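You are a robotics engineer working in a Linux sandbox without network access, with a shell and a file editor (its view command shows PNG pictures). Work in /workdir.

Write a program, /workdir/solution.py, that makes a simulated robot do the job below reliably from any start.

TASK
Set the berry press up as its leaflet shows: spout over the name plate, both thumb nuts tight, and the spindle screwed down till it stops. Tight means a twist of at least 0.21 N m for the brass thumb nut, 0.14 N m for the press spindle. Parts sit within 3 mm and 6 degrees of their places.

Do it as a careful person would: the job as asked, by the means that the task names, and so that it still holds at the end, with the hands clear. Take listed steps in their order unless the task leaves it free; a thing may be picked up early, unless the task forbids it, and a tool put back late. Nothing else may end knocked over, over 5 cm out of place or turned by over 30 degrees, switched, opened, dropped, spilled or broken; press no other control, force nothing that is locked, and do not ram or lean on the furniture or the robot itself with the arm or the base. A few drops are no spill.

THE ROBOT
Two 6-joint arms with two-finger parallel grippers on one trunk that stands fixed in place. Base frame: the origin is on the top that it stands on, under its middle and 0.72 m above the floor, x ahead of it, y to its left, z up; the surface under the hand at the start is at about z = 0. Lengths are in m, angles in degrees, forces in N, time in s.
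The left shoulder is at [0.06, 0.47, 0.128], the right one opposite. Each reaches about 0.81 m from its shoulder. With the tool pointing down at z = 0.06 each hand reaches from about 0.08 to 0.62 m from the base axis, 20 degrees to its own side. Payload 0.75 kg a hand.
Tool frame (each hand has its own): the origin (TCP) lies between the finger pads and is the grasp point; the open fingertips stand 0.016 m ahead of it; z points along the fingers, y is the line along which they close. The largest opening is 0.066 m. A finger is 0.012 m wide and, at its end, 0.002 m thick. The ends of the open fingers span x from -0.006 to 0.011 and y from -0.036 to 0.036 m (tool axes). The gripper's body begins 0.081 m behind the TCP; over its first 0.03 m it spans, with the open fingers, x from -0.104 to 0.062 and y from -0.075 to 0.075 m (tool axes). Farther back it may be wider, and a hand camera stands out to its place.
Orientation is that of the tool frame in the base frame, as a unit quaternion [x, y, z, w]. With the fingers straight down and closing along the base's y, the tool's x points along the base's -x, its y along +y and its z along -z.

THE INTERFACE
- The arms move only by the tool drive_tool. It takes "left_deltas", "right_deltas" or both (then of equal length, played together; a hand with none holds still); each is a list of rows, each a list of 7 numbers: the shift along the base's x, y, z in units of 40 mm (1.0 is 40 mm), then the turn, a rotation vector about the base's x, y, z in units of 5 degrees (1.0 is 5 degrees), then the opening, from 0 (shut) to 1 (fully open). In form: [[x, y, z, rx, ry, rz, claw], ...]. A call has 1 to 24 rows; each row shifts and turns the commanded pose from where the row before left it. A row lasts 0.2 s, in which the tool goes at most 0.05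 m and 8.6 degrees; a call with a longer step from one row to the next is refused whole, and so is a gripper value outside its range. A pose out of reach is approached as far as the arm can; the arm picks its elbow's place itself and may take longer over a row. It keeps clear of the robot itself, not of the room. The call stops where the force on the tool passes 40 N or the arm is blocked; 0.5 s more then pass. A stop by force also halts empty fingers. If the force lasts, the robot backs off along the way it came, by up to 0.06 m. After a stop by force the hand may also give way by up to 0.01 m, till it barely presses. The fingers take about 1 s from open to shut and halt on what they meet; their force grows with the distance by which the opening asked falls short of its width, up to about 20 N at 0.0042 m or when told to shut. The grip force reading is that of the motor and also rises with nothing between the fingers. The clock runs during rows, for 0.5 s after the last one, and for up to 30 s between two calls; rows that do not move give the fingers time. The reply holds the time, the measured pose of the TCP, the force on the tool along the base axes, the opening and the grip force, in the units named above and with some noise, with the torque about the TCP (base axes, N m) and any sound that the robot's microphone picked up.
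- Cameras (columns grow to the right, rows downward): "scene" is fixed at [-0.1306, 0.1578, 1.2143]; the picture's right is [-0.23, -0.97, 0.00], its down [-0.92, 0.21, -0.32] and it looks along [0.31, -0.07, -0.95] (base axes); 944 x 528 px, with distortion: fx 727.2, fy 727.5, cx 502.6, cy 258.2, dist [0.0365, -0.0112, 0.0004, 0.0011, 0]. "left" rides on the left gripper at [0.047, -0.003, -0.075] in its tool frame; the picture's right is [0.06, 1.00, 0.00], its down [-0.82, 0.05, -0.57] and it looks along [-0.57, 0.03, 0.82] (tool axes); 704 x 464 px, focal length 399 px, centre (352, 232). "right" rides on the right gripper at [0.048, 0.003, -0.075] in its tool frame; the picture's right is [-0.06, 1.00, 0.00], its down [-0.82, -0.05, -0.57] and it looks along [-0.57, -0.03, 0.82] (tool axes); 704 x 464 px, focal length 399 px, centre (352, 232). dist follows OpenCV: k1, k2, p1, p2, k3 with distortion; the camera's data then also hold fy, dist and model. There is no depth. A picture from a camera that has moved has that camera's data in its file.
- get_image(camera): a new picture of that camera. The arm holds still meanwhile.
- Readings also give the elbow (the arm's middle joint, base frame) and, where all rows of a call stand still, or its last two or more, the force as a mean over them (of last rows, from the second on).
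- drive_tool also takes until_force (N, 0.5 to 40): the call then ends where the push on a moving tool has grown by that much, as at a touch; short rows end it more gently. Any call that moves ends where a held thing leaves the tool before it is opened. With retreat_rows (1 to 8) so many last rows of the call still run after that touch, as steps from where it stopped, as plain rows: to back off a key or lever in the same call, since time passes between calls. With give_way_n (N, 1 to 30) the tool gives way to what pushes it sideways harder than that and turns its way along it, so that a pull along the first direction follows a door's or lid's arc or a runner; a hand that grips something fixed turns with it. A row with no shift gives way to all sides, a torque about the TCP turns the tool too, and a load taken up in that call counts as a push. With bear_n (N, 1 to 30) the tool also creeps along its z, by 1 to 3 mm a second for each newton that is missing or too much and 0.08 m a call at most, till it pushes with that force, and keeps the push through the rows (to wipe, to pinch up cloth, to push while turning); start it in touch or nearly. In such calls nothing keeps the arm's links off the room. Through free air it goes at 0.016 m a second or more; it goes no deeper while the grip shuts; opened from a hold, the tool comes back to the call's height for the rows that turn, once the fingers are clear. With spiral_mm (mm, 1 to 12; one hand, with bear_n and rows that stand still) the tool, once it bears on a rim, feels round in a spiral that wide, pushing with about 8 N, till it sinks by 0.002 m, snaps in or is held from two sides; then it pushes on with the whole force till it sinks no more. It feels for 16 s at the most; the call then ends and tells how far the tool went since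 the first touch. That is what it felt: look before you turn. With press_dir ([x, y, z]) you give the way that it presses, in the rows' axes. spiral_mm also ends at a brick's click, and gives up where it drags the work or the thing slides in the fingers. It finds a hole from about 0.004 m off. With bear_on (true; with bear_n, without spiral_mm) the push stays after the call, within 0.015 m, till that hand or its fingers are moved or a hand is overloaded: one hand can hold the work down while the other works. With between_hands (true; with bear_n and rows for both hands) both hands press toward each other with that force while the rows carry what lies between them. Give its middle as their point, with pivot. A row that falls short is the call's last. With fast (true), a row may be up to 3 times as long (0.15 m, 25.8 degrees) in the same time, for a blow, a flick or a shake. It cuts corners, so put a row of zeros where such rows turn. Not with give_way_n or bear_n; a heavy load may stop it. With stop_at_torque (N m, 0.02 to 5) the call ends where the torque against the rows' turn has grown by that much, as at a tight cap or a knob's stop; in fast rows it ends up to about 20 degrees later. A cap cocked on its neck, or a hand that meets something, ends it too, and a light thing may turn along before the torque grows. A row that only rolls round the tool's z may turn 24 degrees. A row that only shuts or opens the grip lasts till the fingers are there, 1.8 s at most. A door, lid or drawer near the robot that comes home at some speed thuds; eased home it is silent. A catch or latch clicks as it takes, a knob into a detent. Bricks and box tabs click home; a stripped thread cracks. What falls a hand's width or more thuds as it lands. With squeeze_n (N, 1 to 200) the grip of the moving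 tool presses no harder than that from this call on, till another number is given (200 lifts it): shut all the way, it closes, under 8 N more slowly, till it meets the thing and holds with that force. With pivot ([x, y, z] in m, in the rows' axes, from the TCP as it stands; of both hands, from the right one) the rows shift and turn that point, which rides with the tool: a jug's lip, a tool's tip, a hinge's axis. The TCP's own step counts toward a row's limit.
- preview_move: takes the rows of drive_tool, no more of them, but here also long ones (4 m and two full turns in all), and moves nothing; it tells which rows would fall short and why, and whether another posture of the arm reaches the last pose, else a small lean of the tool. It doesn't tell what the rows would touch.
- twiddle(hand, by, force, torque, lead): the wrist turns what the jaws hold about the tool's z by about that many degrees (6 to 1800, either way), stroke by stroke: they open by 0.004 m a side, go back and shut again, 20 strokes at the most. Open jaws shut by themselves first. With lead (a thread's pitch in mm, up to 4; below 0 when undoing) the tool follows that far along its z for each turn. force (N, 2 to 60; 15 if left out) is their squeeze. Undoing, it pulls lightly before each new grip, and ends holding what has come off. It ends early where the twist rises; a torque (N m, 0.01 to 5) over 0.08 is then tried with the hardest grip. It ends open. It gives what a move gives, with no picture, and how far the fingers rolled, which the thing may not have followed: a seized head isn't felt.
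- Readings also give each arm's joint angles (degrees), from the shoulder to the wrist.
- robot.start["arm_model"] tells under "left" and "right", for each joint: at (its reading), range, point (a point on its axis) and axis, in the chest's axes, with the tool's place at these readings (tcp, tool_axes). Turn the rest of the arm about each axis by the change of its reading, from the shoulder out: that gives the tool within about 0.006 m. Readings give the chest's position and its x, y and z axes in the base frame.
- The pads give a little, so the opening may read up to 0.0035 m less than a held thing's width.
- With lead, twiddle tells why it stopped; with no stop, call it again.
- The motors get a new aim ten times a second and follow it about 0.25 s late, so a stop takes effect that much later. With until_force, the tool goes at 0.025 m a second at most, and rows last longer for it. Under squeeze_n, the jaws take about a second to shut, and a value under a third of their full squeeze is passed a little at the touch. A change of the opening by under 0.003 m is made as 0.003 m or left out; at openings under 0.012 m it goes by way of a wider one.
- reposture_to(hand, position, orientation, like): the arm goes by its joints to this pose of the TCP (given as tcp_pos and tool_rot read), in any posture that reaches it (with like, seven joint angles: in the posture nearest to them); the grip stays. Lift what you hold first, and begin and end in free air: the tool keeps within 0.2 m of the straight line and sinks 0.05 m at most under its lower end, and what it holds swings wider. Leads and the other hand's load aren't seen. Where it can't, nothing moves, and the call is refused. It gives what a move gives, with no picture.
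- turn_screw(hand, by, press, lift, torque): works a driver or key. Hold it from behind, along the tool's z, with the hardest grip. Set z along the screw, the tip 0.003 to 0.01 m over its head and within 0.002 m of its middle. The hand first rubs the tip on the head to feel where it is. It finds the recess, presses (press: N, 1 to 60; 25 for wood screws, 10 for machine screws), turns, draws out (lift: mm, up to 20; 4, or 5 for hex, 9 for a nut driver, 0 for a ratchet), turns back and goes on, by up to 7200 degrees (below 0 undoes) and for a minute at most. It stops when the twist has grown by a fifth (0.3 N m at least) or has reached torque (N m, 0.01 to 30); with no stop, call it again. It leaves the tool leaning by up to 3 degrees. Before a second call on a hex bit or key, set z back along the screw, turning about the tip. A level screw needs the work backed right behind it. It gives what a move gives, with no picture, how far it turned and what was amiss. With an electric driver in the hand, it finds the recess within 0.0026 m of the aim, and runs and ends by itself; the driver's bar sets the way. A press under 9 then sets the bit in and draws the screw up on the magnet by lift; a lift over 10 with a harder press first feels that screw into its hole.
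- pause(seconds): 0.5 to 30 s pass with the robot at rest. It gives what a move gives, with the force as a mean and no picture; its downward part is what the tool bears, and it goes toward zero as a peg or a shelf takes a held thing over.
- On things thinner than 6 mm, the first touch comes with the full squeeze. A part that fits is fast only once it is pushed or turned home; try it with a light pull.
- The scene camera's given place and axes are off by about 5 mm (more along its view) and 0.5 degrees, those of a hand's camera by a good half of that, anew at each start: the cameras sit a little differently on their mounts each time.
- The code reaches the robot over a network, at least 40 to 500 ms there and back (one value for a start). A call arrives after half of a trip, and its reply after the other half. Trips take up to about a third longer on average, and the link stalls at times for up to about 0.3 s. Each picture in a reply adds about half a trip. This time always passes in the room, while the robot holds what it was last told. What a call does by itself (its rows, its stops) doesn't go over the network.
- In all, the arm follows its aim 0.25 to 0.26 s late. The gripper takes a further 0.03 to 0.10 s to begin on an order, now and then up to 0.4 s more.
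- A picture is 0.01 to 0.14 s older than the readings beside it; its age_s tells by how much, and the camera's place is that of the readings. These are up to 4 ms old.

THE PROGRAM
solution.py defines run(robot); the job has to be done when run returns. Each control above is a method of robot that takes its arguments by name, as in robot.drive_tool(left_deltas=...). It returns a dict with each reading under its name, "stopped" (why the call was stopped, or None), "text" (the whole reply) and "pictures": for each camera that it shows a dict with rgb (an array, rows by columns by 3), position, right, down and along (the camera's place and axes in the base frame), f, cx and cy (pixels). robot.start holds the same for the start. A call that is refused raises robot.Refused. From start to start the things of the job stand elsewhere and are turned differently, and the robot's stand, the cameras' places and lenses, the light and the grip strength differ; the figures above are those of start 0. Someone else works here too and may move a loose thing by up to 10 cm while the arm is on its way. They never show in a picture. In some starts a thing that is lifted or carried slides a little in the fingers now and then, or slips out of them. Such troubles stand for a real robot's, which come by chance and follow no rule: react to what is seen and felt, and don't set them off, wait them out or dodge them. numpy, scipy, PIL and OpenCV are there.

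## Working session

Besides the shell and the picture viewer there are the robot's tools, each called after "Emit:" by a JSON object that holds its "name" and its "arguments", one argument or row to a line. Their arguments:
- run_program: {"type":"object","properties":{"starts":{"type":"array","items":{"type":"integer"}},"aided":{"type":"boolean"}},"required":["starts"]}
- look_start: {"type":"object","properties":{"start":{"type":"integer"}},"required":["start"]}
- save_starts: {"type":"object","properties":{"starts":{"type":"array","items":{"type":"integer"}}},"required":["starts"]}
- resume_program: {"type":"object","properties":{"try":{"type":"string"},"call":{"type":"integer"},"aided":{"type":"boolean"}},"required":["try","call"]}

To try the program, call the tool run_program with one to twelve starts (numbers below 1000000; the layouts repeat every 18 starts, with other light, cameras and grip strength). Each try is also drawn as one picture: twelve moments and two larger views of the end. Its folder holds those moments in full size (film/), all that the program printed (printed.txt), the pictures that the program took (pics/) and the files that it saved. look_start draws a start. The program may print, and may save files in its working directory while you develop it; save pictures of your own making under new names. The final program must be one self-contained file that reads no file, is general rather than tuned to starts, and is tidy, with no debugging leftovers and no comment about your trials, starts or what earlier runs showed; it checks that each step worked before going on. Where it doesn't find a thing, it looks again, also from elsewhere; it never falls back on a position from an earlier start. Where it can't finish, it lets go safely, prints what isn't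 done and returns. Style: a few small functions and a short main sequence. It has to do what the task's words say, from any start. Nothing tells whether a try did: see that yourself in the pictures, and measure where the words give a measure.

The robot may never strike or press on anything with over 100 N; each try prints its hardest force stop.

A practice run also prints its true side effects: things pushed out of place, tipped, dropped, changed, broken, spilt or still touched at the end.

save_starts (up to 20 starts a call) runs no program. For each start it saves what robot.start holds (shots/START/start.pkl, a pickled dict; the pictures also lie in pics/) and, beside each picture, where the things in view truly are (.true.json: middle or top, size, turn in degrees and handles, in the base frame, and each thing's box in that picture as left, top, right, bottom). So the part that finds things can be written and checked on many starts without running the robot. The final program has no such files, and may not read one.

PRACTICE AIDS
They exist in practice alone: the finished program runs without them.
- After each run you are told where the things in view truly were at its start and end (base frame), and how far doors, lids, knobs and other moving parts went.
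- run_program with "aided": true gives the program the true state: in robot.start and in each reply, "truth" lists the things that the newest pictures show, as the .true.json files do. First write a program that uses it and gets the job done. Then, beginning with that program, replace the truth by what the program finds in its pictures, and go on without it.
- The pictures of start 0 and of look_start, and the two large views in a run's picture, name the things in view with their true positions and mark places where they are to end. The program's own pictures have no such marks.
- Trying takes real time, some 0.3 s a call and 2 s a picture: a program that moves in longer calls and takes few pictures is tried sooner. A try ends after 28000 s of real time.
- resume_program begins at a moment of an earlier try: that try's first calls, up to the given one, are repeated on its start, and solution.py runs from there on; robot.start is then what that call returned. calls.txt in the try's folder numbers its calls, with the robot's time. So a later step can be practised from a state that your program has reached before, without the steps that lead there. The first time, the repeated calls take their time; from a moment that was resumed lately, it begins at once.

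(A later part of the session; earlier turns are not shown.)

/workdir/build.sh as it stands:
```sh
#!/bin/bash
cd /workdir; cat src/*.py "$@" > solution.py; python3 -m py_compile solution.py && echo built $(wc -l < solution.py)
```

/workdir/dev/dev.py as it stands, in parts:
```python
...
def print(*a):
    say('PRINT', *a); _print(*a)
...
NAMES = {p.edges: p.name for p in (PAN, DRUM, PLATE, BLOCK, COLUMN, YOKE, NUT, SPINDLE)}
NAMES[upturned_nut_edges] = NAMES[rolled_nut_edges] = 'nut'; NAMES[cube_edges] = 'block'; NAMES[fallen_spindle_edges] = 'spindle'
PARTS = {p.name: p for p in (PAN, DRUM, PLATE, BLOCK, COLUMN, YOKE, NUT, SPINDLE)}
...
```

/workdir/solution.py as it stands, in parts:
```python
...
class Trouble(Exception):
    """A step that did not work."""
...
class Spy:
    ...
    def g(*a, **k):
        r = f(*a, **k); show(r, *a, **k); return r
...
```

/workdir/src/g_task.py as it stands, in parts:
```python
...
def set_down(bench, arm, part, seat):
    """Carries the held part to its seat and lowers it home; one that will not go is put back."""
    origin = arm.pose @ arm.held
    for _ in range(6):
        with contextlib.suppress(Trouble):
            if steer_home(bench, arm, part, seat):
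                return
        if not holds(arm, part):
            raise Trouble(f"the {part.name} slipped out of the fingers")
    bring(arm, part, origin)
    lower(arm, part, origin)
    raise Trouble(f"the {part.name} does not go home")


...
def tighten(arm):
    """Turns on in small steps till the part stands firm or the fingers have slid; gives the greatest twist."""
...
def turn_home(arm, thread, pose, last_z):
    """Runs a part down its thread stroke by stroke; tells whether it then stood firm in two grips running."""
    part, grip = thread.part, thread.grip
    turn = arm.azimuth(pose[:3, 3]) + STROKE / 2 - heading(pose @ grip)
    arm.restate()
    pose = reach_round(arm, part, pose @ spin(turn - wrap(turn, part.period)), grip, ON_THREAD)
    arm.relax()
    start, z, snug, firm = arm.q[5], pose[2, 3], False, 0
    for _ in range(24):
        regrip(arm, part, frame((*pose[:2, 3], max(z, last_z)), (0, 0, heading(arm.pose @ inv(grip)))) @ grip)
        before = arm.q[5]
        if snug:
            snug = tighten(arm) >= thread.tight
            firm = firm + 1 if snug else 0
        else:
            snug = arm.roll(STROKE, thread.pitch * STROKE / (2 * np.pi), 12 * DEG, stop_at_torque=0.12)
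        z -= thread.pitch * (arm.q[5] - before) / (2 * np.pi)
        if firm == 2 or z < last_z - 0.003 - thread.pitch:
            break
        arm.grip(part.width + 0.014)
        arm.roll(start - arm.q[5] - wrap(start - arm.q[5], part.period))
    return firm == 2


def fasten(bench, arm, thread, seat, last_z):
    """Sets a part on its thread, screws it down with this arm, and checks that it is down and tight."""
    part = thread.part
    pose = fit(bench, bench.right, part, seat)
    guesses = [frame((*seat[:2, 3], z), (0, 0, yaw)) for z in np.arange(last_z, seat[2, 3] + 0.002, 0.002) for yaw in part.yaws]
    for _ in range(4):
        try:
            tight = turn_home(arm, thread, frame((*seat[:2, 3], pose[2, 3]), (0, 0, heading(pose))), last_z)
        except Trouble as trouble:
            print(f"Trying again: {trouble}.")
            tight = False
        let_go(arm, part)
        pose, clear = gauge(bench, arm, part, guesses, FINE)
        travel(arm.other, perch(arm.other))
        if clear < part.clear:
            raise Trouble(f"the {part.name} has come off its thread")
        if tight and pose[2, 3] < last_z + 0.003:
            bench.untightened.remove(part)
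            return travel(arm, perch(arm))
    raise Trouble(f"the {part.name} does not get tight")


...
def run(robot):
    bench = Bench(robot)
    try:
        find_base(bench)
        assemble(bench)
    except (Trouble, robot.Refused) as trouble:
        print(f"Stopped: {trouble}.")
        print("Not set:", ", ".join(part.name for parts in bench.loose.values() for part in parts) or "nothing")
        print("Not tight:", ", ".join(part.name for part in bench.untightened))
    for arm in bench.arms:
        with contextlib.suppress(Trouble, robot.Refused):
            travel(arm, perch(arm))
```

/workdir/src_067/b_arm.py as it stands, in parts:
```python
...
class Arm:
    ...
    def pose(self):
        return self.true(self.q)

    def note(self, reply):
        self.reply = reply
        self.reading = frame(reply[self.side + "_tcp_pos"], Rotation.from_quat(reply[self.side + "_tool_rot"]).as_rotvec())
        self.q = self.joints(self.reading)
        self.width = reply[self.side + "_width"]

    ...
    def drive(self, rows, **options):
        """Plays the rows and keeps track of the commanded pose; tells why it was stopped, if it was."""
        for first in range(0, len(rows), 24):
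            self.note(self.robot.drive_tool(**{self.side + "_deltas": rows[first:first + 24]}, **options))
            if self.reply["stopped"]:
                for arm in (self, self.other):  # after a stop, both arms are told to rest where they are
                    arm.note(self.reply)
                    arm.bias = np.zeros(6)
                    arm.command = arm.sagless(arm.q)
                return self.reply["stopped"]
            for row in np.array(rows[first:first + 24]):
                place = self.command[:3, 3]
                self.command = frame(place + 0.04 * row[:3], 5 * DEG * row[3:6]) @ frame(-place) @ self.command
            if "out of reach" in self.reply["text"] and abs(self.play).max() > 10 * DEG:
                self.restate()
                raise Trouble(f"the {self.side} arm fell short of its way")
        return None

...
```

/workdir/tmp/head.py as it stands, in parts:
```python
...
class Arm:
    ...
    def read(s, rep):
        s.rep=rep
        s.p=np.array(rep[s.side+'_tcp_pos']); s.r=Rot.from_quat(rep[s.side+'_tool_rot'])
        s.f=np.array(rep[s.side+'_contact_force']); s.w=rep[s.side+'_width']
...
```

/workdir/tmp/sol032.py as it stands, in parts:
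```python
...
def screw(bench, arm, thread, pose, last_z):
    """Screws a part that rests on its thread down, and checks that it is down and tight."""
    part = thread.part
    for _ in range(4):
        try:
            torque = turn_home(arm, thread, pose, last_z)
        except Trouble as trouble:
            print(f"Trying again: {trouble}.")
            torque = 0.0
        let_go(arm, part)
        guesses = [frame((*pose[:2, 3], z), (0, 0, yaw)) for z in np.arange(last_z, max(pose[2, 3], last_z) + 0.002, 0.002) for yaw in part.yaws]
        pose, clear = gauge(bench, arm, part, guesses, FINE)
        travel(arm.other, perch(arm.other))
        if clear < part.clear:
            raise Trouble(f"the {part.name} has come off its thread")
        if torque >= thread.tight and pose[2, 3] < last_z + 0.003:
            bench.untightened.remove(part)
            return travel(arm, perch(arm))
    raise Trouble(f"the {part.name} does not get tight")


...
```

Emit:
{"name": "resume_program", "arguments": {
  "try": "068_start136",
  "call": 128,
  "aided": true
}}

```text
start 136: the program ran to its end; ended at 359 s after 83 calls; force stops 0; side effects: carousel leaflet was pushed out of place; carousel leaflet is still touched; picture: runs/072_start136/film.png
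truly, at the start (base frame, m): juice pan middle [0.177, 0.225, 0.013], turned -115.0 degrees; slatted press drum middle [0.231, 0.439, 0.038], turned -70.0 degrees; pressing plate middle [0.355, 0.37, 0.018], turned -96.0 degrees; pressure block middle [0.439, 0.102, 0.02], turned -60.0 degrees; red yoke middle [0.1, -0.119, 0.012], turned -76.0 degrees; oak column middle [0.287, -0.228, 0.082], turned -88.0 degrees; oak column middle [0.289, -0.288, 0.082], turned -88.0 degrees; press spindle middle [0.292, -0.373, 0.047], turned -88.0 degrees; brass thumb nut middle [0.346, -0.138, 0.008], turned -115.0 degrees; brass thumb nut middle [0.128, -0.282, 0.008], turned -88.0 degrees; spindle holder middle [0.29, -0.303, 0.023], turned -88.0 degrees; press leaflet middle [0.614, 0.37, 0.133], turned -101.0 degrees
truly, at the end (base frame, m): juice pan middle [0.177, 0.225, 0.013], turned -115.0 degrees; slatted press drum middle [0.231, 0.439, 0.038], turned -70.0 degrees; pressing plate middle [0.355, 0.37, 0.018], turned -96.0 degrees; pressure block middle [0.439, 0.102, 0.02], turned -60.0 degrees; red yoke middle [0.1, -0.119, 0.012], turned -76.0 degrees; oak column middle [0.287, -0.227, 0.082], turned -88.0 degrees; oak column middle [0.289, -0.287, 0.082], turned -88.0 degrees; press spindle middle [0.55, -0.375, 0.028], turned 114.0 degrees; brass thumb nut middle [0.346, -0.138, 0.008], turned -115.0 degrees; brass thumb nut middle [0.128, -0.282, 0.008], turned -88.0 degrees; carousel leaflet middle [0.525, -0.473, 0.143], turned 80.0 degrees; spindle holder middle [0.289, -0.302, 0.023], turned -88.0 degrees; sheep turntable middle [0.685, -0.266, 0.084], turned 86.0 degrees
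```

Emit:
{"name": "resume_program", "arguments": {
  "try": "068_start137",
  "call": 106,
  "aided": true
}}

```text
start 137: the program ran to its end; ended at 355 s after 79 calls; force stops 0; side effects: none; picture: runs/073_start137/film.png
truly, at the start (base frame, m): juice pan middle [0.192, 0.155, 0.013], turned -97.0 degrees; slatted press drum middle [0.279, 0.376, 0.038], turned -113.0 degrees; pressing plate middle [0.395, 0.247, 0.018], turned -86.0 degrees; pressure block middle [0.36, 0.131, 0.02], turned -112.0 degrees; red yoke middle [0.083, -0.216, 0.012], turned -80.0 degrees; oak column middle [0.305, -0.301, 0.082], turned -110.0 degrees; oak column middle [0.284, -0.358, 0.082], turned -110.0 degrees; press spindle middle [0.255, -0.438, 0.047], turned -110.0 degrees; brass thumb nut middle [0.208, -0.27, 0.008], turned -65.0 degrees; brass thumb nut middle [0.184, -0.335, 0.008], turned -72.0 degrees; spindle holder middle [0.279, -0.372, 0.023], turned -110.0 degrees; carousel leaflet middle [0.435, -0.514, 0.133], turned 79.0 degrees; press leaflet middle [0.62, 0.305, 0.133], turned -101.0 degrees
truly, at the end (base frame, m): juice pan middle [0.192, 0.155, 0.013], turned -97.0 degrees; slatted press drum middle [0.279, 0.376, 0.038], turned -113.0 degrees; pressing plate middle [0.395, 0.247, 0.018], turned -86.0 degrees; pressure block middle [0.36, 0.131, 0.02], turned -112.0 degrees; red yoke middle [0.083, -0.216, 0.012], turned -80.0 degrees; oak column middle [0.305, -0.301, 0.082], turned -110.0 degrees; oak column middle [0.284, -0.358, 0.082], turned -125.0 degrees; press spindle middle [0.212, -0.43, 0.031], turned 53.0 degrees; brass thumb nut middle [0.208, -0.27, 0.008], turned -65.0 degrees; brass thumb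 nut middle [0.184, -0.335, 0.008], turned -72.0 degrees; spindle holder middle [0.28, -0.372, 0.023], turned -110.0 degrees; carousel leaflet middle [0.435, -0.514, 0.133], turned 79.0 degrees
```

```bash
cd /workdir && for d in runs/071* runs/072* runs/073*; do echo == $d; grep -v -E "lower|MEM" $d/dev.txt | sed -E 's/survey.*spindle:/survey /; s/ +/ /g' | cut -c1-130; done
```

```text
== runs/071_start135
[201 388s] survey (271 -455 0.86),(15 83 0.40)
[208 409s] close [-0.8 -1.3 0.8 -0. -0.8 1.5] 0.84
[210 416s] plan spindle 37.77 tilt 45 yaws -78 180
[214 428s] pre-grasp [-1.2 0.4 0.8 -0. -0.1 0.8] 0.58
[217 434s] STOP drive_tool stopped in row 2 (right hand): the force on the tool passed its limit at 43 N (the readings are from af
[217 434s] PRINT the right arm was stopped: stopped in row 2 (right hand): the force on the tool passed its limit at 43 N (the rea
[233 459s] survey (273 -461 0.71),(664 -553 0.52),(649 -515 0.37)
[241 486s] close [-4.7 1.2 -0.3 0.4 4.1 -9.9] 0.87
[243 493s] plan spindle 60.86 tilt 45 yaws -74 140
[246 504s] STOP drive_tool stopped in row 9 (right hand): the force on the tool passed its limit at 65 N (the readings are from af
[246 504s] PRINT the right arm was stopped: stopped in row 9 (right hand): the force on the tool passed its limit at 65 N (the rea
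[261 529s] survey (277 -456 0.81),(16 84 0.42),(418 -625 0.38)
[269 561s] close [-1.3 -0.7 0.5 -0. 0. 2.6] 0.86
[271 568s] plan spindle 24.39 tilt 45 yaws -76 180
[275 580s] pre-grasp [-1. -0.1 1.1 -0. -0.1 2.2] 0.56
[280 587s] STOP drive_tool stopped in row 2 (right hand): the force on the tool passed its limit at 42 N (the readings are from af
[280 587s] PRINT the right arm was stopped: stopped in row 2 (right hand): the force on the tool passed its limit at 42 N (the rea
== runs/072_start136
[140 225s] survey (338 -466 1.00),(478 -573 0.63),(-62 -430 0.53)
[147 247s] close [ 1.2 1.7 -4.5 -0. -3.9 2.3] 0.82
[149 253s] plan spindle 2.37 tilt 30 yaws -17 -160
[152 261s] pre-grasp [ 7. 0.2 1.8 -0. -0.1 2.1] 0.65
[158 268s] gripped 0.0464
[163 276s] STOP drive_tool stopped in row 11 (right hand): the held thing left the tool; the commanded pose is now the measured on
[163 276s] SOUND ['heard: thud, thud']
[163 276s] PRINT the right arm was stopped: stopped in row 11 (right hand): the held thing left the tool; the commanded pose is no
[178 295s] survey (457 -362 1.04),(470 -562 0.57)
[183 311s] close [-4.4 1.9 20.6 0.2 -7.6 -2.1] 0.53
[183 311s] PRINT the spindle is no longer where it was seen
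[198 331s] survey (492 -381 0.69),(526 -375 0.63),(555 -576 0.58)
[203 350s] close [-18.1 -8.1 5.5 -1.6 21.1 10.9] 0.54
[203 350s] PRINT the spindle is no longer where it was seen
== runs/073_start137
[118 217s] survey (191 -416 0.87),(-56 -426 0.51),(465 -628 0.43)
[125 241s] close [-0.2 0. 2.1 -0. -0.6 -0.7] 0.86
[127 247s] plan spindle 3.79 tilt 45 yaws -34 0
[133 260s] PRINT the right arm fell short of its way
[149 282s] survey (474 -635 0.40)
[149 282s] PRINT the spindle was not found
[160 302s] survey (190 -416 0.86),(471 -634 0.53),(20 86 0.46)
[167 324s] close [ 0.9 1. -1.6 -0. 0.4 0.6] 0.89
[169 330s] plan spindle 3.33 tilt 45 yaws -33 0
[175 342s] pre-grasp [ 0.2 0.3 1. -0. -0.2 0.2] 0.84
[178 346s] PRINT the right arm fell short of its way
```

```bash
cd /workdir && mv src src_fallen && cp -r src_067 src && sed -i "s/; NAMES\[fallen_spindle_edges\] = 'spindle'//" dev/dev.py && ./build.sh && python3 -m pyflakes solution.py 2>/dev/null; awk 'length>150' solution.py | wc -l; grep -nE "open\(|pickle|truth|debug|TODO|start [0-9]|run [0-9]|print\(" solution.py; python3 - <<'E'
import ast,re
s=open('/workdir/solution.py').read(); t=ast.parse(s)
names=[n.name for n in ast.walk(t) if isinstance(n,(ast.FunctionDef,ast.ClassDef))]+[x.id for n in t.body if isinstance(n,ast.Assign) for x in ast.walk(n.targets[0]) if isinstance(x,ast.Name)]
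print('unused',[n for n in names if len(re.findall(r'\b'+n+r'\b',s))<2])
print(sorted(((n.end_lineno-n.lineno+1,n.name) for n in ast.walk(t) if isinstance(n,ast.FunctionDef)),reverse=True)[:8])
E
tail -3 runs/067_start131/calls.txt | cut -c1-400; grep -n "#" solution.py | cut -c1-60 | wc -l
```

```text
built 1388
0
1263:            print(f"Trying again: {trouble}.")
1346:            print(f"Trying again: {trouble}.")
1383:        print(f"Stopped: {trouble}.")
1384:        print("Not set:", ", ".join(part.name for parts in bench.loose.values() for part in parts) or "nothing")
1385:        print("Not tight:", ", ".join(part.name for part in bench.untightened))
unused ['run']
[(37, 'calibrate'), (26, 'refine'), (22, 'turn_home'), (20, 'fit'), (20, 'fasten'), (17, 'survey'), (17, 'step'), (17, 'drive')]
1129 1796.5 s drive_tool
1130 1797.6 s drive_tool
1131 1798.6 s drive_tool
40
```

```bash
cd /workdir && python3 - <<'E'
p='src/g_task.py'; s=open(p).read()
def sub(a,b):
    global s
    assert s.count(a)==1,a
    s=s.replace(a,b)
sub('''stroke by stroke; tells whether it then stood firm in two grips running."""''','''stroke by stroke; gives its twist once it stood firm in two grips running, else 0."""''')
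sub('''    start, z, snug, firm = arm.q[5], pose[2, 3], False, 0
''','''    start, z, snug, firm = arm.q[5], pose[2, 3], False, []
''')
sub('''            snug = tighten(arm) >= thread.tight
            firm = firm + 1 if snug else 0
''','''            torque = tighten(arm)
            snug = torque >= thread.tight
            firm = [*firm, torque] if snug else []
''')
sub('''        if firm == 2 or z < last_z - 0.003 - thread.pitch:
            break
''','''        if len(firm) == 2:
            return max(firm)
        if z < last_z - 0.003 - thread.pitch:
            break
''')
sub('''    return firm == 2
''','''    return 0.0
''')
sub('''            tight = turn_home(''','''            torque = turn_home(''')
sub('''            tight = False
''','''            torque = 0.0
''')
sub('''        if tight and pose[2, 3] < last_z + 0.003:
''','''        if torque and pose[2, 3] < last_z + 0.003:
            print(f"The {part.name} is tight at {torque:.2f} N m.")
''')
sub('''    except (Trouble, robot.Refused) as trouble:
        print(f"Stopped''','''        print("The press is set up.")
    except (Trouble, robot.Refused) as trouble:
        print(f"Stopped''')
sub('''for part in bench.untightened))''','''for part in bench.untightened) or "nothing")''')
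sub('''contextlib.suppress(Trouble, robot.Refused)''','''contextlib.suppress(Trouble)''')
open(p,'w').write(s)
p='src/b_arm.py'; s=open(p).read()
sub('''            self.note(self.robot.drive_tool(**{self.side + "_deltas": rows[first:first + 24]}, **options))
''','''            try:
                self.note(self.robot.drive_tool(**{self.side + "_deltas": rows[first:first + 24]}, **options))
            except self.robot.Refused as refusal:
                raise Trouble(f"a move of the {self.side} arm was refused") from refusal
''')
open(p,'w').write(s)
E
./build.sh; sed -n '/^def turn_home/,$p' solution.py; md5sum solution.py
```

```text
built 1396
def turn_home(arm, thread, pose, last_z):
    """Runs a part down its thread stroke by stroke; gives its twist once it stood firm in two grips running, else 0."""
    part, grip = thread.part, thread.grip
    turn = arm.azimuth(pose[:3, 3]) + STROKE / 2 - heading(pose @ grip)
    arm.restate()
    pose = reach_round(arm, part, pose @ spin(turn - wrap(turn, part.period)), grip, ON_THREAD)
    arm.relax()
    start, z, snug, firm = arm.q[5], pose[2, 3], False, []
    for _ in range(24):
        regrip(arm, part, frame((*pose[:2, 3], max(z, last_z)), (0, 0, heading(arm.pose @ inv(grip)))) @ grip)
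        before = arm.q[5]
        if snug:
            torque = tighten(arm)
            snug = torque >= thread.tight
            firm = [*firm, torque] if snug else []
        else:
            snug = arm.roll(STROKE, thread.pitch * STROKE / (2 * np.pi), 12 * DEG, stop_at_torque=0.12)
        z -= thread.pitch * (arm.q[5] - before) / (2 * np.pi)
        if len(firm) == 2:
            return max(firm)
        if z < last_z - 0.003 - thread.pitch:
            break
        arm.grip(part.width + 0.014)
        arm.roll(start - arm.q[5] - wrap(start - arm.q[5], part.period))
    return 0.0


def fasten(bench, arm, thread, seat, last_z):
    """Sets a part on its thread, screws it down with this arm, and checks that it is down and tight."""
    part = thread.part
    pose = fit(bench, bench.right, part, seat)
    guesses = [frame((*seat[:2, 3], z), (0, 0, yaw)) for z in np.arange(last_z, seat[2, 3] + 0.002, 0.002) for yaw in part.yaws]
    for _ in range(4):
        try:
            torque = turn_home(arm, thread, frame((*seat[:2, 3], pose[2, 3]), (0, 0, heading(pose))), last_z)
        except Trouble as trouble:
            print(f"Trying again: {trouble}.")
            torque = 0.0
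        let_go(arm, part)
        pose, clear = gauge(bench, arm, part, guesses, FINE)
        travel(arm.other, perch(arm.other))
        if clear < part.clear:
            raise Trouble(f"the {part.name} has come off its thread")
        if torque and pose[2, 3] < last_z + 0.003:
            print(f"The {part.name} is tight at {torque:.2f} N m.")
            bench.untightened.remove(part)
            return travel(arm, perch(arm))
    raise Trouble(f"the {part.name} does not get tight")


# ---------------------------------------------------------------- the job

def assemble(bench):
    left, right = bench.arms
    pan = fit(bench, left, PAN, bench.seat(0.022))
    drum = fit(bench, left, DRUM, bench.seat(0.0263, over=pan))
    plate = fit(bench, left, PLATE, bench.seat(0.0785, over=drum))
    block = fit(bench, left, BLOCK, bench.seat(0.0895, over=plate))
    for y in (ROD_Y, -ROD_Y):
        fit(bench, right, COLUMN, bench.seat(0.022, y))
    centre_stack(bench, left)
    yoke = fit(bench, right, YOKE, bench.seat(0.1363))
    for arm, y in ((left, ROD_Y), (right, -ROD_Y)):
        fasten(bench, arm, ROD_THREAD, bench.seat(0.16, y), yoke[2, 3] + YOKE.face_z)
    nearer = min(bench.arms, key=lambda arm: norm(bench.base[:3, 3] - arm.shoulder))
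    fasten(bench, nearer, YOKE_THREAD, bench.seat(0.1527), block[2, 3] + BLOCK.face_z)


def run(robot):
    bench = Bench(robot)
    try:
        find_base(bench)
        assemble(bench)
        print("The press is set up.")
    except (Trouble, robot.Refused) as trouble:
        print(f"Stopped: {trouble}.")
        print("Not set:", ", ".join(part.name for parts in bench.loose.values() for part in parts) or "nothing")
        print("Not tight:", ", ".join(part.name for part in bench.untightened) or "nothing")
    for arm in bench.arms:
        with contextlib.suppress(Trouble):
            travel(arm, perch(arm))
fe53b28d8a3e943acf70d7e5b28ba70d  solution.py
```

Emit:
{"name": "run_program", "arguments": {
  "starts": [143,144,145,146,147,148,149,150,151,152,153,154]
}}

```text
start 143: the program ran to its end; ended at 1658 s after 983 calls; force stops 0; side effects: none; picture: runs/074_start143/film.png
truly, at the start (base frame, m): juice pan middle [0.219, 0.176, 0.013], turned -87.0 degrees; slatted press drum middle [0.213, 0.399, 0.038], turned -94.0 degrees; pressing plate middle [0.364, 0.321, 0.018], turned -116.0 degrees; pressure block middle [0.367, 0.072, 0.02], turned -120.0 degrees; red yoke middle [0.061, -0.185, 0.012], turned -128.0 degrees; oak column middle [0.315, -0.28, 0.082], turned -88.0 degrees; oak column middle [0.317, -0.34, 0.082], turned -88.0 degrees; press spindle middle [0.321, -0.425, 0.047], turned -88.0 degrees; brass thumb nut middle [0.326, -0.185, 0.008], turned -122.0 degrees; brass thumb nut middle [0.208, -0.259, 0.008], turned -106.0 degrees; carousel leaflet middle [0.496, -0.456, 0.133], turned 86.0 degrees; spindle holder middle [0.318, -0.355, 0.023], turned -88.0 degrees; green cross middle [0.679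, -0.409, 0.006], turned 131.0 degrees
truly, at the end (base frame, m): juice pan middle [0.24, -0.017, 0.037], turned -95.0 degrees; slatted press drum middle [0.255, -0.018, 0.066], turned -144.0 degrees; pressing plate middle [0.255, -0.018, 0.096], turned -134.0 degrees; pressure block middle [0.255, -0.018, 0.11], turned -94.0 degrees; red yoke middle [0.256, -0.018, 0.148], turned -94.0 degrees; oak column middle [0.262, 0.071, 0.08], turned -31.0 degrees; oak column middle [0.25, -0.105, 0.08], turned -1.0 degrees; press spindle middle [0.256, -0.018, 0.174], turned -61.0 degrees; brass thumb nut middle [0.262, 0.07, 0.162], turned -162.0 degrees; brass thumb nut middle [0.25, -0.106, 0.162], turned -68.0 degrees; spindle holder middle [0.317, -0.355, 0.023], turned -88.0 degrees
Trying again: the pan is not under the hand.
The nut is tight at 0.36 N m.
The nut is tight at 0.34 N m.
The spindle is tight at 0.66 N m.
The press is set up.

start 144: the program ran to its end; ended at 1636 s after 1070 calls; force stops 0; side effects: none; picture: runs/074_start144/film.png
truly, at the start (base frame, m): juice pan middle [0.17, 0.199, 0.013], turned -102.0 degrees; slatted press drum middle [0.213, 0.406, 0.038], turned -96.0 degrees; pressing plate middle [0.386, 0.297, 0.018], turned -108.0 degrees; pressure block middle [0.355, 0.16, 0.02], turned -90.0 degrees; red yoke middle [0.181, -0.3, 0.012], turned -96.0 degrees; oak column middle [0.325, -0.305, 0.082], turned -99.0 degrees; oak column middle [0.316, -0.365, 0.082], turned -99.0 degrees; press spindle middle [0.303, -0.449, 0.047], turned -99.0 degrees; brass thumb nut middle [0.274, -0.213, 0.008], turned -94.0 degrees; brass thumb nut middle [0.369, -0.23, 0.008], turned -120.0 degrees;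 carousel leaflet middle [0.485, -0.46, 0.133], turned 85.0 degrees; spindle holder middle [0.314, -0.38, 0.023], turned -99.0 degrees; green cross middle [0.668, -0.415, 0.006], turned 130.0 degrees; sheep turntable middle [0.682, -0.255, 0.084], turned 85.0 degrees
truly, at the end (base frame, m): juice pan middle [0.234, -0.018, 0.037], turned -95.0 degrees; slatted press drum middle [0.249, -0.019, 0.066], turned -144.0 degrees; pressing plate middle [0.249, -0.02, 0.096], turned -129.0 degrees; pressure block middle [0.249, -0.019, 0.11], turned -5.0 degrees; red yoke middle [0.249, -0.019, 0.148], turned -95.0 degrees; oak column middle [0.242, -0.106, 0.08], turned -61.0 degrees; oak column middle [0.257, 0.069, 0.08], turned -103.0 degrees; press spindle middle [0.249, -0.019, 0.174], turned -143.0 degrees; brass thumb nut middle [0.257, 0.069, 0.162], turned -115.0 degrees; brass thumb nut middle [0.242, -0.106, 0.162], turned -61.0 degrees; spindle holder middle [0.313, -0.381, 0.023], turned -99.0 degrees
The nut is tight at 0.32 N m.
The nut is tight at 0.34 N m.
The spindle is tight at 0.57 N m.
The press is set up.

start 145: the program ran to its end; ended at 1896 s after 1040 calls; force stops 0; side effects: none; picture: runs/074_start145/film.png
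truly, at the start (base frame, m): juice pan middle [0.144, 0.212, 0.013], turned -98.0 degrees; slatted press drum middle [0.252, 0.371, 0.038], turned -83.0 degrees; pressing plate middle [0.357, 0.347, 0.018], turned -117.0 degrees; pressure block middle [0.385, 0.245, 0.02], turned -47.0 degrees; red yoke middle [0.182, -0.282, 0.012], turned -66.0 degrees; oak column middle [0.406, -0.228, 0.082], turned -91.0 degrees; oak column middle [0.404, -0.288, 0.082], turned -91.0 degrees; press spindle middle [0.403, -0.373, 0.047], turned -91.0 degrees; brass thumb nut middle [0.393, -0.126, 0.008], turned -78.0 degrees; brass thumb nut middle [0.309, -0.164, 0.008], turned -92.0 degrees; spindle holder middle [0.404, -0.303, 0.023], turned -91.0 degrees; carousel leaflet middle [0.586, -0.371, 0.133], turned 97.0 degrees
truly, at the end (base frame, m): juice pan middle [0.25, 0.011, 0.037], turned -84.0 degrees; slatted press drum middle [0.266, 0.013, 0.066], turned -157.0 degrees; pressing plate middle [0.266, 0.014, 0.096], turned -122.0 degrees; pressure block middle [0.267, 0.014, 0.11], turned -83.0 degrees; red yoke middle [0.266, 0.013, 0.148], turned -83.0 degrees; oak column middle [0.276, -0.073, 0.08], turned -52.0 degrees; oak column middle [0.255, 0.101, 0.08], turned -112.0 degrees; press spindle middle [0.266, 0.013, 0.174], turned -38.0 degrees; brass thumb nut middle [0.277, -0.073, 0.162], turned -89.0 degrees; brass thumb nut middle [0.256, 0.101, 0.162], turned -106.0 degrees; spindle holder middle [0.404, -0.303, 0.023], turned -91.0 degrees
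Trying again: the pan slipped out of the fingers.
Trying again: the pan slipped out of the fingers.
The nut is tight at 0.35 N m.
The nut is tight at 0.35 N m.
The spindle is tight at 0.47 N m.
The press is set up.

start 146: the program ran to its end; ended at 1768 s after 1020 calls; force stops 0; side effects: none; picture: runs/074_start146/film.png
truly, at the start (base frame, m): juice pan middle [0.177, 0.124, 0.013], turned -126.0 degrees; slatted press drum middle [0.301, 0.391, 0.038], turned -73.0 degrees; pressing plate middle [0.444, 0.274, 0.018], turned -105.0 degrees; pressure block middle [0.413, 0.131, 0.02], turned -51.0 degrees; red yoke middle [0.113, -0.181, 0.012], turned -118.0 degrees; oak column middle [0.32, -0.255, 0.082], turned -97.0 degrees; oak column middle [0.313, -0.315, 0.082], turned -97.0 degrees; press spindle middle [0.303, -0.399, 0.047], turned -97.0 degrees; brass thumb nut middle [0.214, -0.256, 0.008], turned -72.0 degrees; brass thumb nut middle [0.174, -0.354, 0.008], turned -91.0 degrees; spindle holder middle [0.311, -0.33, 0.023], turned -97.0 degrees; press leaflet middle [0.615, 0.313, 0.133], turned -100.0 degrees; carousel leaflet middle [0.463, -0.487, 0.133], turned 80.0 degrees
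truly, at the end (base frame, m): juice pan middle [0.254, -0.023, 0.037], turned -101.0 degrees; slatted press drum middle [0.268, -0.027, 0.066], turned -122.0 degrees; pressing plate middle [0.268, -0.027, 0.096], turned -115.0 degrees; pressure block middle [0.268, -0.027, 0.11], turned -10.0 degrees; red yoke middle [0.268, -0.027, 0.148], turned -100.0 degrees; oak column middle [0.283, 0.06, 0.08], turned -47.0 degrees; oak column middle [0.252, -0.113, 0.08], turned -4.0 degrees; press spindle middle [0.268, -0.027, 0.174], turned -55.0 degrees; brass thumb nut middle [0.253, -0.113, 0.162], turned -45.0 degrees; brass thumb nut middle [0.283, 0.06, 0.162], turned 64.0 degrees; spindle holder middle [0.311, -0.33, 0.023], turned -97.0 degrees
Trying again: the block is not under the hand.
The nut is tight at 0.35 N m.
The nut is tight at 0.36 N m.
The spindle is tight at 0.49 N m.
The press is set up.

start 147: the program ran to its end; ended at 1620 s after 1068 calls; force stops 0; side effects: none; picture: runs/074_start147/film.png
truly, at the start (base frame, m): juice pan middle [0.131, 0.238, 0.013], turned -80.0 degrees; slatted press drum middle [0.228, 0.396, 0.038], turned -100.0 degrees; pressing plate middle [0.37, 0.37, 0.018], turned -100.0 degrees; pressure block middle [0.326, 0.144, 0.02], turned -109.0 degrees; red yoke middle [0.119, -0.186, 0.012], turned -95.0 degrees; oak column middle [0.32, -0.279, 0.082], turned -85.0 degrees; oak column middle [0.325, -0.339, 0.082], turned -85.0 degrees; press spindle middle [0.332, -0.424, 0.047], turned -85.0 degrees; brass thumb nut middle [0.266, -0.16, 0.008], turned -116.0 degrees; brass thumb nut middle [0.204, -0.233, 0.008], turned -59.0 degrees; spindle holder middle [0.327, -0.354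, 0.023], turned -85.0 degrees; carousel leaflet middle [0.489, -0.429, 0.133], turned 88.0 degrees; press leaflet middle [0.533, 0.404, 0.133], turned -92.0 degrees
truly, at the end (base frame, m): juice pan middle [0.219, 0.001, 0.037], turned -94.0 degrees; slatted press drum middle [0.235, 0.0, 0.066], turned -160.0 degrees; pressing plate middle [0.234, 0.001, 0.096], turned -109.0 degrees; pressure block middle [0.234, 0.0, 0.11], turned -2.0 degrees; red yoke middle [0.233, 0.0, 0.148], turned -92.0 degrees; oak column middle [0.231, -0.087, 0.08], turned -42.0 degrees; oak column middle [0.237, 0.089, 0.08], turned -117.0 degrees; press spindle middle [0.233, 0.0, 0.174], turned -48.0 degrees; brass thumb nut middle [0.237, 0.089, 0.162], turned -111.0 degrees; brass thumb nut middle [0.231, -0.087, 0.162], turned -40.0 degrees; spindle holder middle [0.325, -0.353, 0.023], turned -86.0 degrees
The nut is tight at 0.39 N m.
The nut is tight at 0.34 N m.
The spindle is tight at 0.42 N m.
The press is set up.

start 148: the program ran to its end; ended at 1867 s after 1049 calls; force stops 0; side effects: none; picture: runs/074_start148/film.png
truly, at the start (base frame, m): juice pan middle [0.14, 0.194, 0.013], turned -85.0 degrees; slatted press drum middle [0.307, 0.401, 0.038], turned -80.0 degrees; pressing plate middle [0.433, 0.288, 0.018], turned -109.0 degrees; pressure block middle [0.333, 0.16, 0.02], turned -61.0 degrees; red yoke middle [0.126, -0.149, 0.012], turned -94.0 degrees; oak column middle [0.298, -0.278, 0.082], turned -101.0 degrees; oak column middle [0.286, -0.337, 0.082], turned -101.0 degrees; press spindle middle [0.269, -0.42, 0.047], turned -101.0 degrees; brass thumb nut middle [0.294, -0.192, 0.008], turned -64.0 degrees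; brass thumb nut middle [0.176, -0.289, 0.008], turned -94.0 degrees; spindle holder middle [0.283, -0.352, 0.023], turned -101.0 degrees; carousel leaflet middle [0.425, -0.47, 0.133], turned 78.0 degrees; press leaflet middle [0.605, 0.307, 0.133], turned -102.0 degrees; sheep turntable middle [0.645, -0.291, 0.084], turned 78.0 degrees
truly, at the end (base frame, m): juice pan middle [0.23, -0.002, 0.037], turned -102.0 degrees; slatted press drum middle [0.246, -0.004, 0.066], turned -150.0 degrees; pressing plate middle [0.246, -0.003, 0.096], turned -121.0 degrees; pressure block middle [0.247, -0.003, 0.11], turned -12.0 degrees; red yoke middle [0.245, -0.003, 0.148], turned -102.0 degrees; oak column middle [0.227, -0.09, 0.08], turned -26.0 degrees; oak column middle [0.263, 0.082, 0.08], turned -114.0 degrees; press spindle middle [0.245, -0.003, 0.174], turned -116.0 degrees; brass thumb nut middle [0.228, -0.089, 0.162], turned -52.0 degrees; brass thumb nut middle [0.264, 0.083, 0.162], turned -50.0 degrees; spindle holder middle [0.283, -0.352, 0.023], turned -101.0 degrees; carousel leaflet middle [0.425, -0.47, 0.133], turned 78.0 degrees
The nut is tight at 0.33 N m.
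The nut is tight at 0.33 N m.
The spindle is tight at 0.59 N m.
The press is set up.

start 149: the program ran to its end; ended at 1886 s after 1124 calls; force stops 0; side effects: none; picture: runs/074_start149/film.png
truly, at the start (base frame, m): juice pan middle [0.158, 0.201, 0.013], turned -124.0 degrees; slatted press drum middle [0.255, 0.43, 0.038], turned -90.0 degrees; pressing plate middle [0.431, 0.355, 0.018], turned -103.0 degrees; pressure block middle [0.451, 0.158, 0.02], turned -81.0 degrees; red yoke middle [0.116, -0.214, 0.012], turned -91.0 degrees; oak column middle [0.346, -0.251, 0.082], turned -93.0 degrees; oak column middle [0.343, -0.311, 0.082], turned -93.0 degrees; press spindle middle [0.338, -0.396, 0.047], turned -93.0 degrees; brass thumb nut middle [0.257, -0.187, 0.008], turned -114.0 degrees; brass thumb nut middle [0.176, -0.301, 0.008], turned -80.0 degrees; spindle holder middle [0.342, -0.326, 0.023], turned -93.0 degrees; carousel leaflet middle [0.502, -0.428, 0.133], turned 85.0 degrees
truly, at the end (base frame, m): juice pan middle [0.256, 0.017, 0.037], turned -96.0 degrees; slatted press drum middle [0.271, 0.015, 0.066], turned -163.0 degrees; pressing plate middle [0.272, 0.016, 0.096], turned -108.0 degrees; pressure block middle [0.272, 0.016, 0.11], turned -95.0 degrees; red yoke middle [0.271, 0.015, 0.148], turned -95.0 degrees; oak column middle [0.279, 0.104, 0.08], turned -20.0 degrees; oak column middle [0.263, -0.071, 0.08], turned 3.0 degrees; press spindle middle [0.271, 0.015, 0.174], turned -50.0 degrees; brass thumb nut middle [0.279, 0.103, 0.162], turned -59.0 degrees; brass thumb nut middle [0.263, -0.072, 0.162], turned -75.0 degrees; spindle holder middle [0.341, -0.326, 0.023],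 turned -93.0 degrees
The nut is tight at 0.28 N m.
The nut is tight at 0.31 N m.
The spindle is tight at 0.55 N m.
The press is set up.

start 150: the program ran to its end; ended at 1666 s after 1080 calls; force stops 0; side effects: none; picture: runs/074_start150/film.png
truly, at the start (base frame, m): juice pan middle [0.137, 0.166, 0.013], turned -91.0 degrees; slatted press drum middle [0.216, 0.419, 0.038], turned -119.0 degrees; pressing plate middle [0.303, 0.22, 0.018], turned -99.0 degrees; pressure block middle [0.439, 0.134, 0.02], turned -124.0 degrees; red yoke middle [0.133, -0.23, 0.012], turned -111.0 degrees; oak column middle [0.324, -0.256, 0.082], turned -106.0 degrees; oak column middle [0.307, -0.314, 0.082], turned -106.0 degrees; press spindle middle [0.283, -0.396, 0.047], turned -106.0 degrees; brass thumb nut middle [0.257, -0.172, 0.008], turned -111.0 degrees; brass thumb nut middle [0.227, -0.242, 0.008], turned -132.0 degrees; carousel leaflet middle [0.471, -0.45, 0.133], turned 83.0 degrees; spindle holder middle [0.303, -0.329, 0.023], turned -106.0 degrees; green cross middle [0.656, -0.413, 0.006], turned 128.0 degrees; sheep turntable middle [0.677, -0.255, 0.084], turned 83.0 degrees
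truly, at the end (base frame, m): juice pan middle [0.242, 0.004, 0.037], turned -98.0 degrees; slatted press drum middle [0.257, 0.003, 0.066], turned -167.0 degrees; pressing plate middle [0.258, 0.002, 0.096], turned -106.0 degrees; pressure block middle [0.258, 0.002, 0.11], turned -98.0 degrees; red yoke middle [0.257, 0.002, 0.148], turned -98.0 degrees; oak column middle [0.269, 0.089, 0.08], turned -37.0 degrees; oak column middle [0.245, -0.085, 0.08], turned -68.0 degrees; press spindle middle [0.257, 0.002, 0.174], turned -145.0 degrees; brass thumb nut middle [0.246, -0.085, 0.162], turned -74.0 degrees; brass thumb nut middle [0.269, 0.089, 0.162], turned -75.0 degrees; spindle holder middle [0.303, -0.329, 0.023], turned -106.0 degrees
Trying again: the drum slipped out of the fingers.
Trying again: the drum was not found.
The nut is tight at 0.34 N m.
The nut is tight at 0.33 N m.
The spindle is tight at 0.60 N m.
The press is set up.

start 151: the program ran to its end; ended at 1917 s after 1036 calls; force stops 0; side effects: none; picture: runs/074_start151/film.png
truly, at the start (base frame, m): juice pan middle [0.119, 0.168, 0.013], turned -114.0 degrees; slatted press drum middle [0.282, 0.393, 0.038], turned -123.0 degrees; pressing plate middle [0.381, 0.367, 0.018], turned -91.0 degrees; pressure block middle [0.35, 0.163, 0.02], turned -52.0 degrees; red yoke middle [0.1, -0.171, 0.012], turned -103.0 degrees; oak column middle [0.34, -0.237, 0.082], turned -87.0 degrees; oak column middle [0.343, -0.296, 0.082], turned -87.0 degrees; press spindle middle [0.347, -0.381, 0.047], turned -87.0 degrees; brass thumb nut middle [0.24, -0.217, 0.008], turned -90.0 degrees; brass thumb nut middle [0.18, -0.286, 0.008], turned -67.0 degrees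; spindle holder middle [0.343, -0.311, 0.023], turned -87.0 degrees; carousel leaflet middle [0.528, -0.417, 0.133], turned 90.0 degrees
truly, at the end (base frame, m): juice pan middle [0.239, 0.001, 0.037], turned -91.0 degrees; slatted press drum middle [0.255, 0.002, 0.066], turned 164.0 degrees; pressing plate middle [0.255, 0.001, 0.096], turned -92.0 degrees; pressure block middle [0.256, 0.002, 0.11], turned 0.0 degrees; red yoke middle [0.255, 0.001, 0.148], turned -90.0 degrees; oak column middle [0.255, -0.086, 0.08], turned -11.0 degrees; oak column middle [0.256, 0.091, 0.08], turned -115.0 degrees; press spindle middle [0.255, 0.001, 0.174], turned -45.0 degrees; brass thumb nut middle [0.256, -0.086, 0.162], turned -44.0 degrees; brass thumb nut middle [0.255, 0.09, 0.162], turned -109.0 degrees; spindle holder middle [0.343, -0.312, 0.023], turned -87.0 degrees
Trying again: the block is not under the hand.
The nut is tight at 0.36 N m.
The nut is tight at 0.34 N m.
The spindle is tight at 0.62 N m.
The press is set up.

start 152: the program ran to its end; ended at 1901 s after 1104 calls; force stops 0; side effects: none; picture: runs/074_start152/film.png
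truly, at the start (base frame, m): juice pan middle [0.149, 0.177, 0.013], turned -126.0 degrees; slatted press drum middle [0.279, 0.394, 0.038], turned -112.0 degrees; pressing plate middle [0.4, 0.315, 0.018], turned -95.0 degrees; pressure block middle [0.359, 0.107, 0.02], turned -65.0 degrees; red yoke middle [0.119, -0.133, 0.012], turned -61.0 degrees; oak column middle [0.31, -0.303, 0.082], turned -98.0 degrees; oak column middle [0.302, -0.363, 0.082], turned -98.0 degrees; press spindle middle [0.291, -0.447, 0.047], turned -98.0 degrees; brass thumb nut middle [0.24, -0.199, 0.008], turned -71.0 degrees; brass thumb nut middle [0.215, -0.273, 0.008], turned -88.0 degrees; spindle holder middle [0.3, -0.378, 0.023], turned -98.0 degrees; carousel leaflet middle [0.471, -0.463, 0.133], turned 83.0 degrees
truly, at the end (base frame, m): juice pan middle [0.233, -0.011, 0.037], turned -97.0 degrees; slatted press drum middle [0.25, -0.014, 0.066], turned -166.0 degrees; pressing plate middle [0.25, -0.015, 0.096], turned -122.0 degrees; pressure block middle [0.25, -0.015, 0.11], turned 84.0 degrees; red yoke middle [0.25, -0.014, 0.148], turned -97.0 degrees; oak column middle [0.239, -0.102, 0.08], turned -118.0 degrees; oak column middle [0.259, 0.073, 0.08], turned -134.0 degrees; press spindle middle [0.25, -0.014, 0.174], turned -53.0 degrees; brass thumb nut middle [0.26, 0.073, 0.162], turned -44.0 degrees; brass thumb nut middle [0.24, -0.102, 0.162], turned -45.0 degrees; spindle holder middle [0.299, -0.377, 0.023], turned -97.0 degrees
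The nut is tight at 0.33 N m.
The nut is tight at 0.35 N m.
The spindle is tight at 0.58 N m.
The press is set up.

start 153: the program ran to its end; ended at 1771 s after 1138 calls; force stops 0; side effects: none; picture: runs/074_start153/film.png
truly, at the start (base frame, m): juice pan middle [0.155, 0.226, 0.013], turned -116.0 degrees; slatted press drum middle [0.287, 0.374, 0.038], turned -110.0 degrees; pressing plate middle [0.419, 0.269, 0.018], turned -120.0 degrees; pressure block middle [0.399, 0.167, 0.02], turned -112.0 degrees; red yoke middle [0.078, -0.231, 0.012], turned -76.0 degrees; oak column middle [0.279, -0.31, 0.082], turned -115.0 degrees; oak column middle [0.253, -0.364, 0.082], turned -115.0 degrees; press spindle middle [0.218, -0.441, 0.047], turned -115.0 degrees; brass thumb nut middle [0.315, -0.181, 0.008], turned -124.0 degrees; brass thumb nut middle [0.168, -0.316, 0.008], turned -125.0 degrees; spindle holder middle [0.247, -0.378, 0.023], turned -115.0 degrees; carousel leaflet middle [0.387, -0.519, 0.133], turned 76.0 degrees; press leaflet middle [0.608, 0.292, 0.133], turned -104.0 degrees; sheep turntable middle [0.614, -0.349, 0.084], turned 76.0 degrees
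truly, at the end (base frame, m): juice pan middle [0.211, -0.043, 0.037], turned -104.0 degrees; slatted press drum middle [0.225, -0.046, 0.066], turned -155.0 degrees; pressing plate middle [0.226, -0.045, 0.096], turned -144.0 degrees; pressure block middle [0.227, -0.045, 0.11], turned -104.0 degrees; red yoke middle [0.226, -0.045, 0.148], turned -104.0 degrees; oak column middle [0.248, 0.039, 0.08], turned -40.0 degrees; oak column middle [0.205, -0.131, 0.08], turned -39.0 degrees; press spindle middle [0.226, -0.045, 0.174], turned -104.0 degrees; brass thumb nut middle [0.205, -0.131, 0.162], turned -36.0 degrees; brass thumb nut middle [0.247, 0.04, 0.162], turned -83.0 degrees; spindle holder middle [0.247, -0.378, 0.023], turned -115.0 degrees; carousel leaflet middle [0.387, -0.519, 0.133], turned 76.0 degrees
The nut is tight at 0.36 N m.
The nut is tight at 0.36 N m.
The spindle is tight at 0.56 N m.
The press is set up.

start 154: the program ran to its end; ended at 1666 s after 1025 calls; force stops 0; side effects: none; picture: runs/074_start154/film.png
truly, at the start (base frame, m): juice pan middle [0.177, 0.225, 0.013], turned -115.0 degrees; slatted press drum middle [0.231, 0.439, 0.038], turned -70.0 degrees; pressing plate middle [0.355, 0.37, 0.018], turned -96.0 degrees; pressure block middle [0.439, 0.102, 0.02], turned -60.0 degrees; red yoke middle [0.1, -0.119, 0.012], turned -76.0 degrees; oak column middle [0.287, -0.228, 0.082], turned -88.0 degrees; oak column middle [0.289, -0.288, 0.082], turned -88.0 degrees; press spindle middle [0.292, -0.373, 0.047], turned -88.0 degrees; brass thumb nut middle [0.346, -0.138, 0.008], turned -115.0 degrees; brass thumb nut middle [0.128, -0.282, 0.008], turned -88.0 degrees; spindle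 holder middle [0.29, -0.303, 0.023], turned -88.0 degrees; press leaflet middle [0.614, 0.37, 0.133], turned -101.0 degrees
truly, at the end (base frame, m): juice pan middle [0.238, 0.013, 0.037], turned -102.0 degrees; slatted press drum middle [0.252, 0.01, 0.066], turned -122.0 degrees; pressing plate middle [0.253, 0.011, 0.096], turned -133.0 degrees; pressure block middle [0.254, 0.011, 0.11], turned -13.0 degrees; red yoke middle [0.253, 0.01, 0.148], turned -101.0 degrees; oak column middle [0.269, 0.098, 0.08], turned -24.0 degrees; oak column middle [0.235, -0.076, 0.08], turned -6.0 degrees; press spindle middle [0.253, 0.01, 0.174], turned -55.0 degrees; brass thumb nut middle [0.236, -0.076, 0.162], turned -44.0 degrees; brass thumb nut middle [0.269, 0.097, 0.162], turned -172.0 degrees; spindle holder middle [0.29, -0.303, 0.023], turned -88.0 degrees; carousel leaflet middle [0.441, -0.452, 0.133], turned 79.0 degrees
Trying again: the block is not under the hand.
The nut is tight at 0.34 N m.
The nut is tight at 0.35 N m.
The spindle is tight at 0.49 N m.
The press is set up.
```

```bash
cd /workdir; cp solution.py final_074.py; ls runs/074_start143/pics | tail -8; python3 - <<'E'
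import glob,cv2,numpy as np
ims=[]
for s in range(143,155):
    f=sorted(glob.glob(f'/workdir/runs/074_start{s}/pics/*.png')+glob.glob(f'/workdir/runs/074_start{s}/pics/*.jpg'),key=lambda g:int(g.split('/')[-1].split('_')[0]))
    im=cv2.imread(f[-2])[::-1,::-1][94:464,167:537]; im=cv2.resize(im,(330,330)); cv2.putText(im,f'{s} '+f[-2].split('/')[-1],(3,14),0,.45,(255,0,0),1,cv2.LINE_AA); ims.append(im)
cv2.imwrite('/workdir/tmp/m.png',np.vstack([np.hstack(ims[i:i+4]) for i in range(0,12,4)]))
E
```

```text
950_left.json
950_left.png
952_left.json
952_left.png
953_right.json
953_right.png
960_right.json
960_right.png
```

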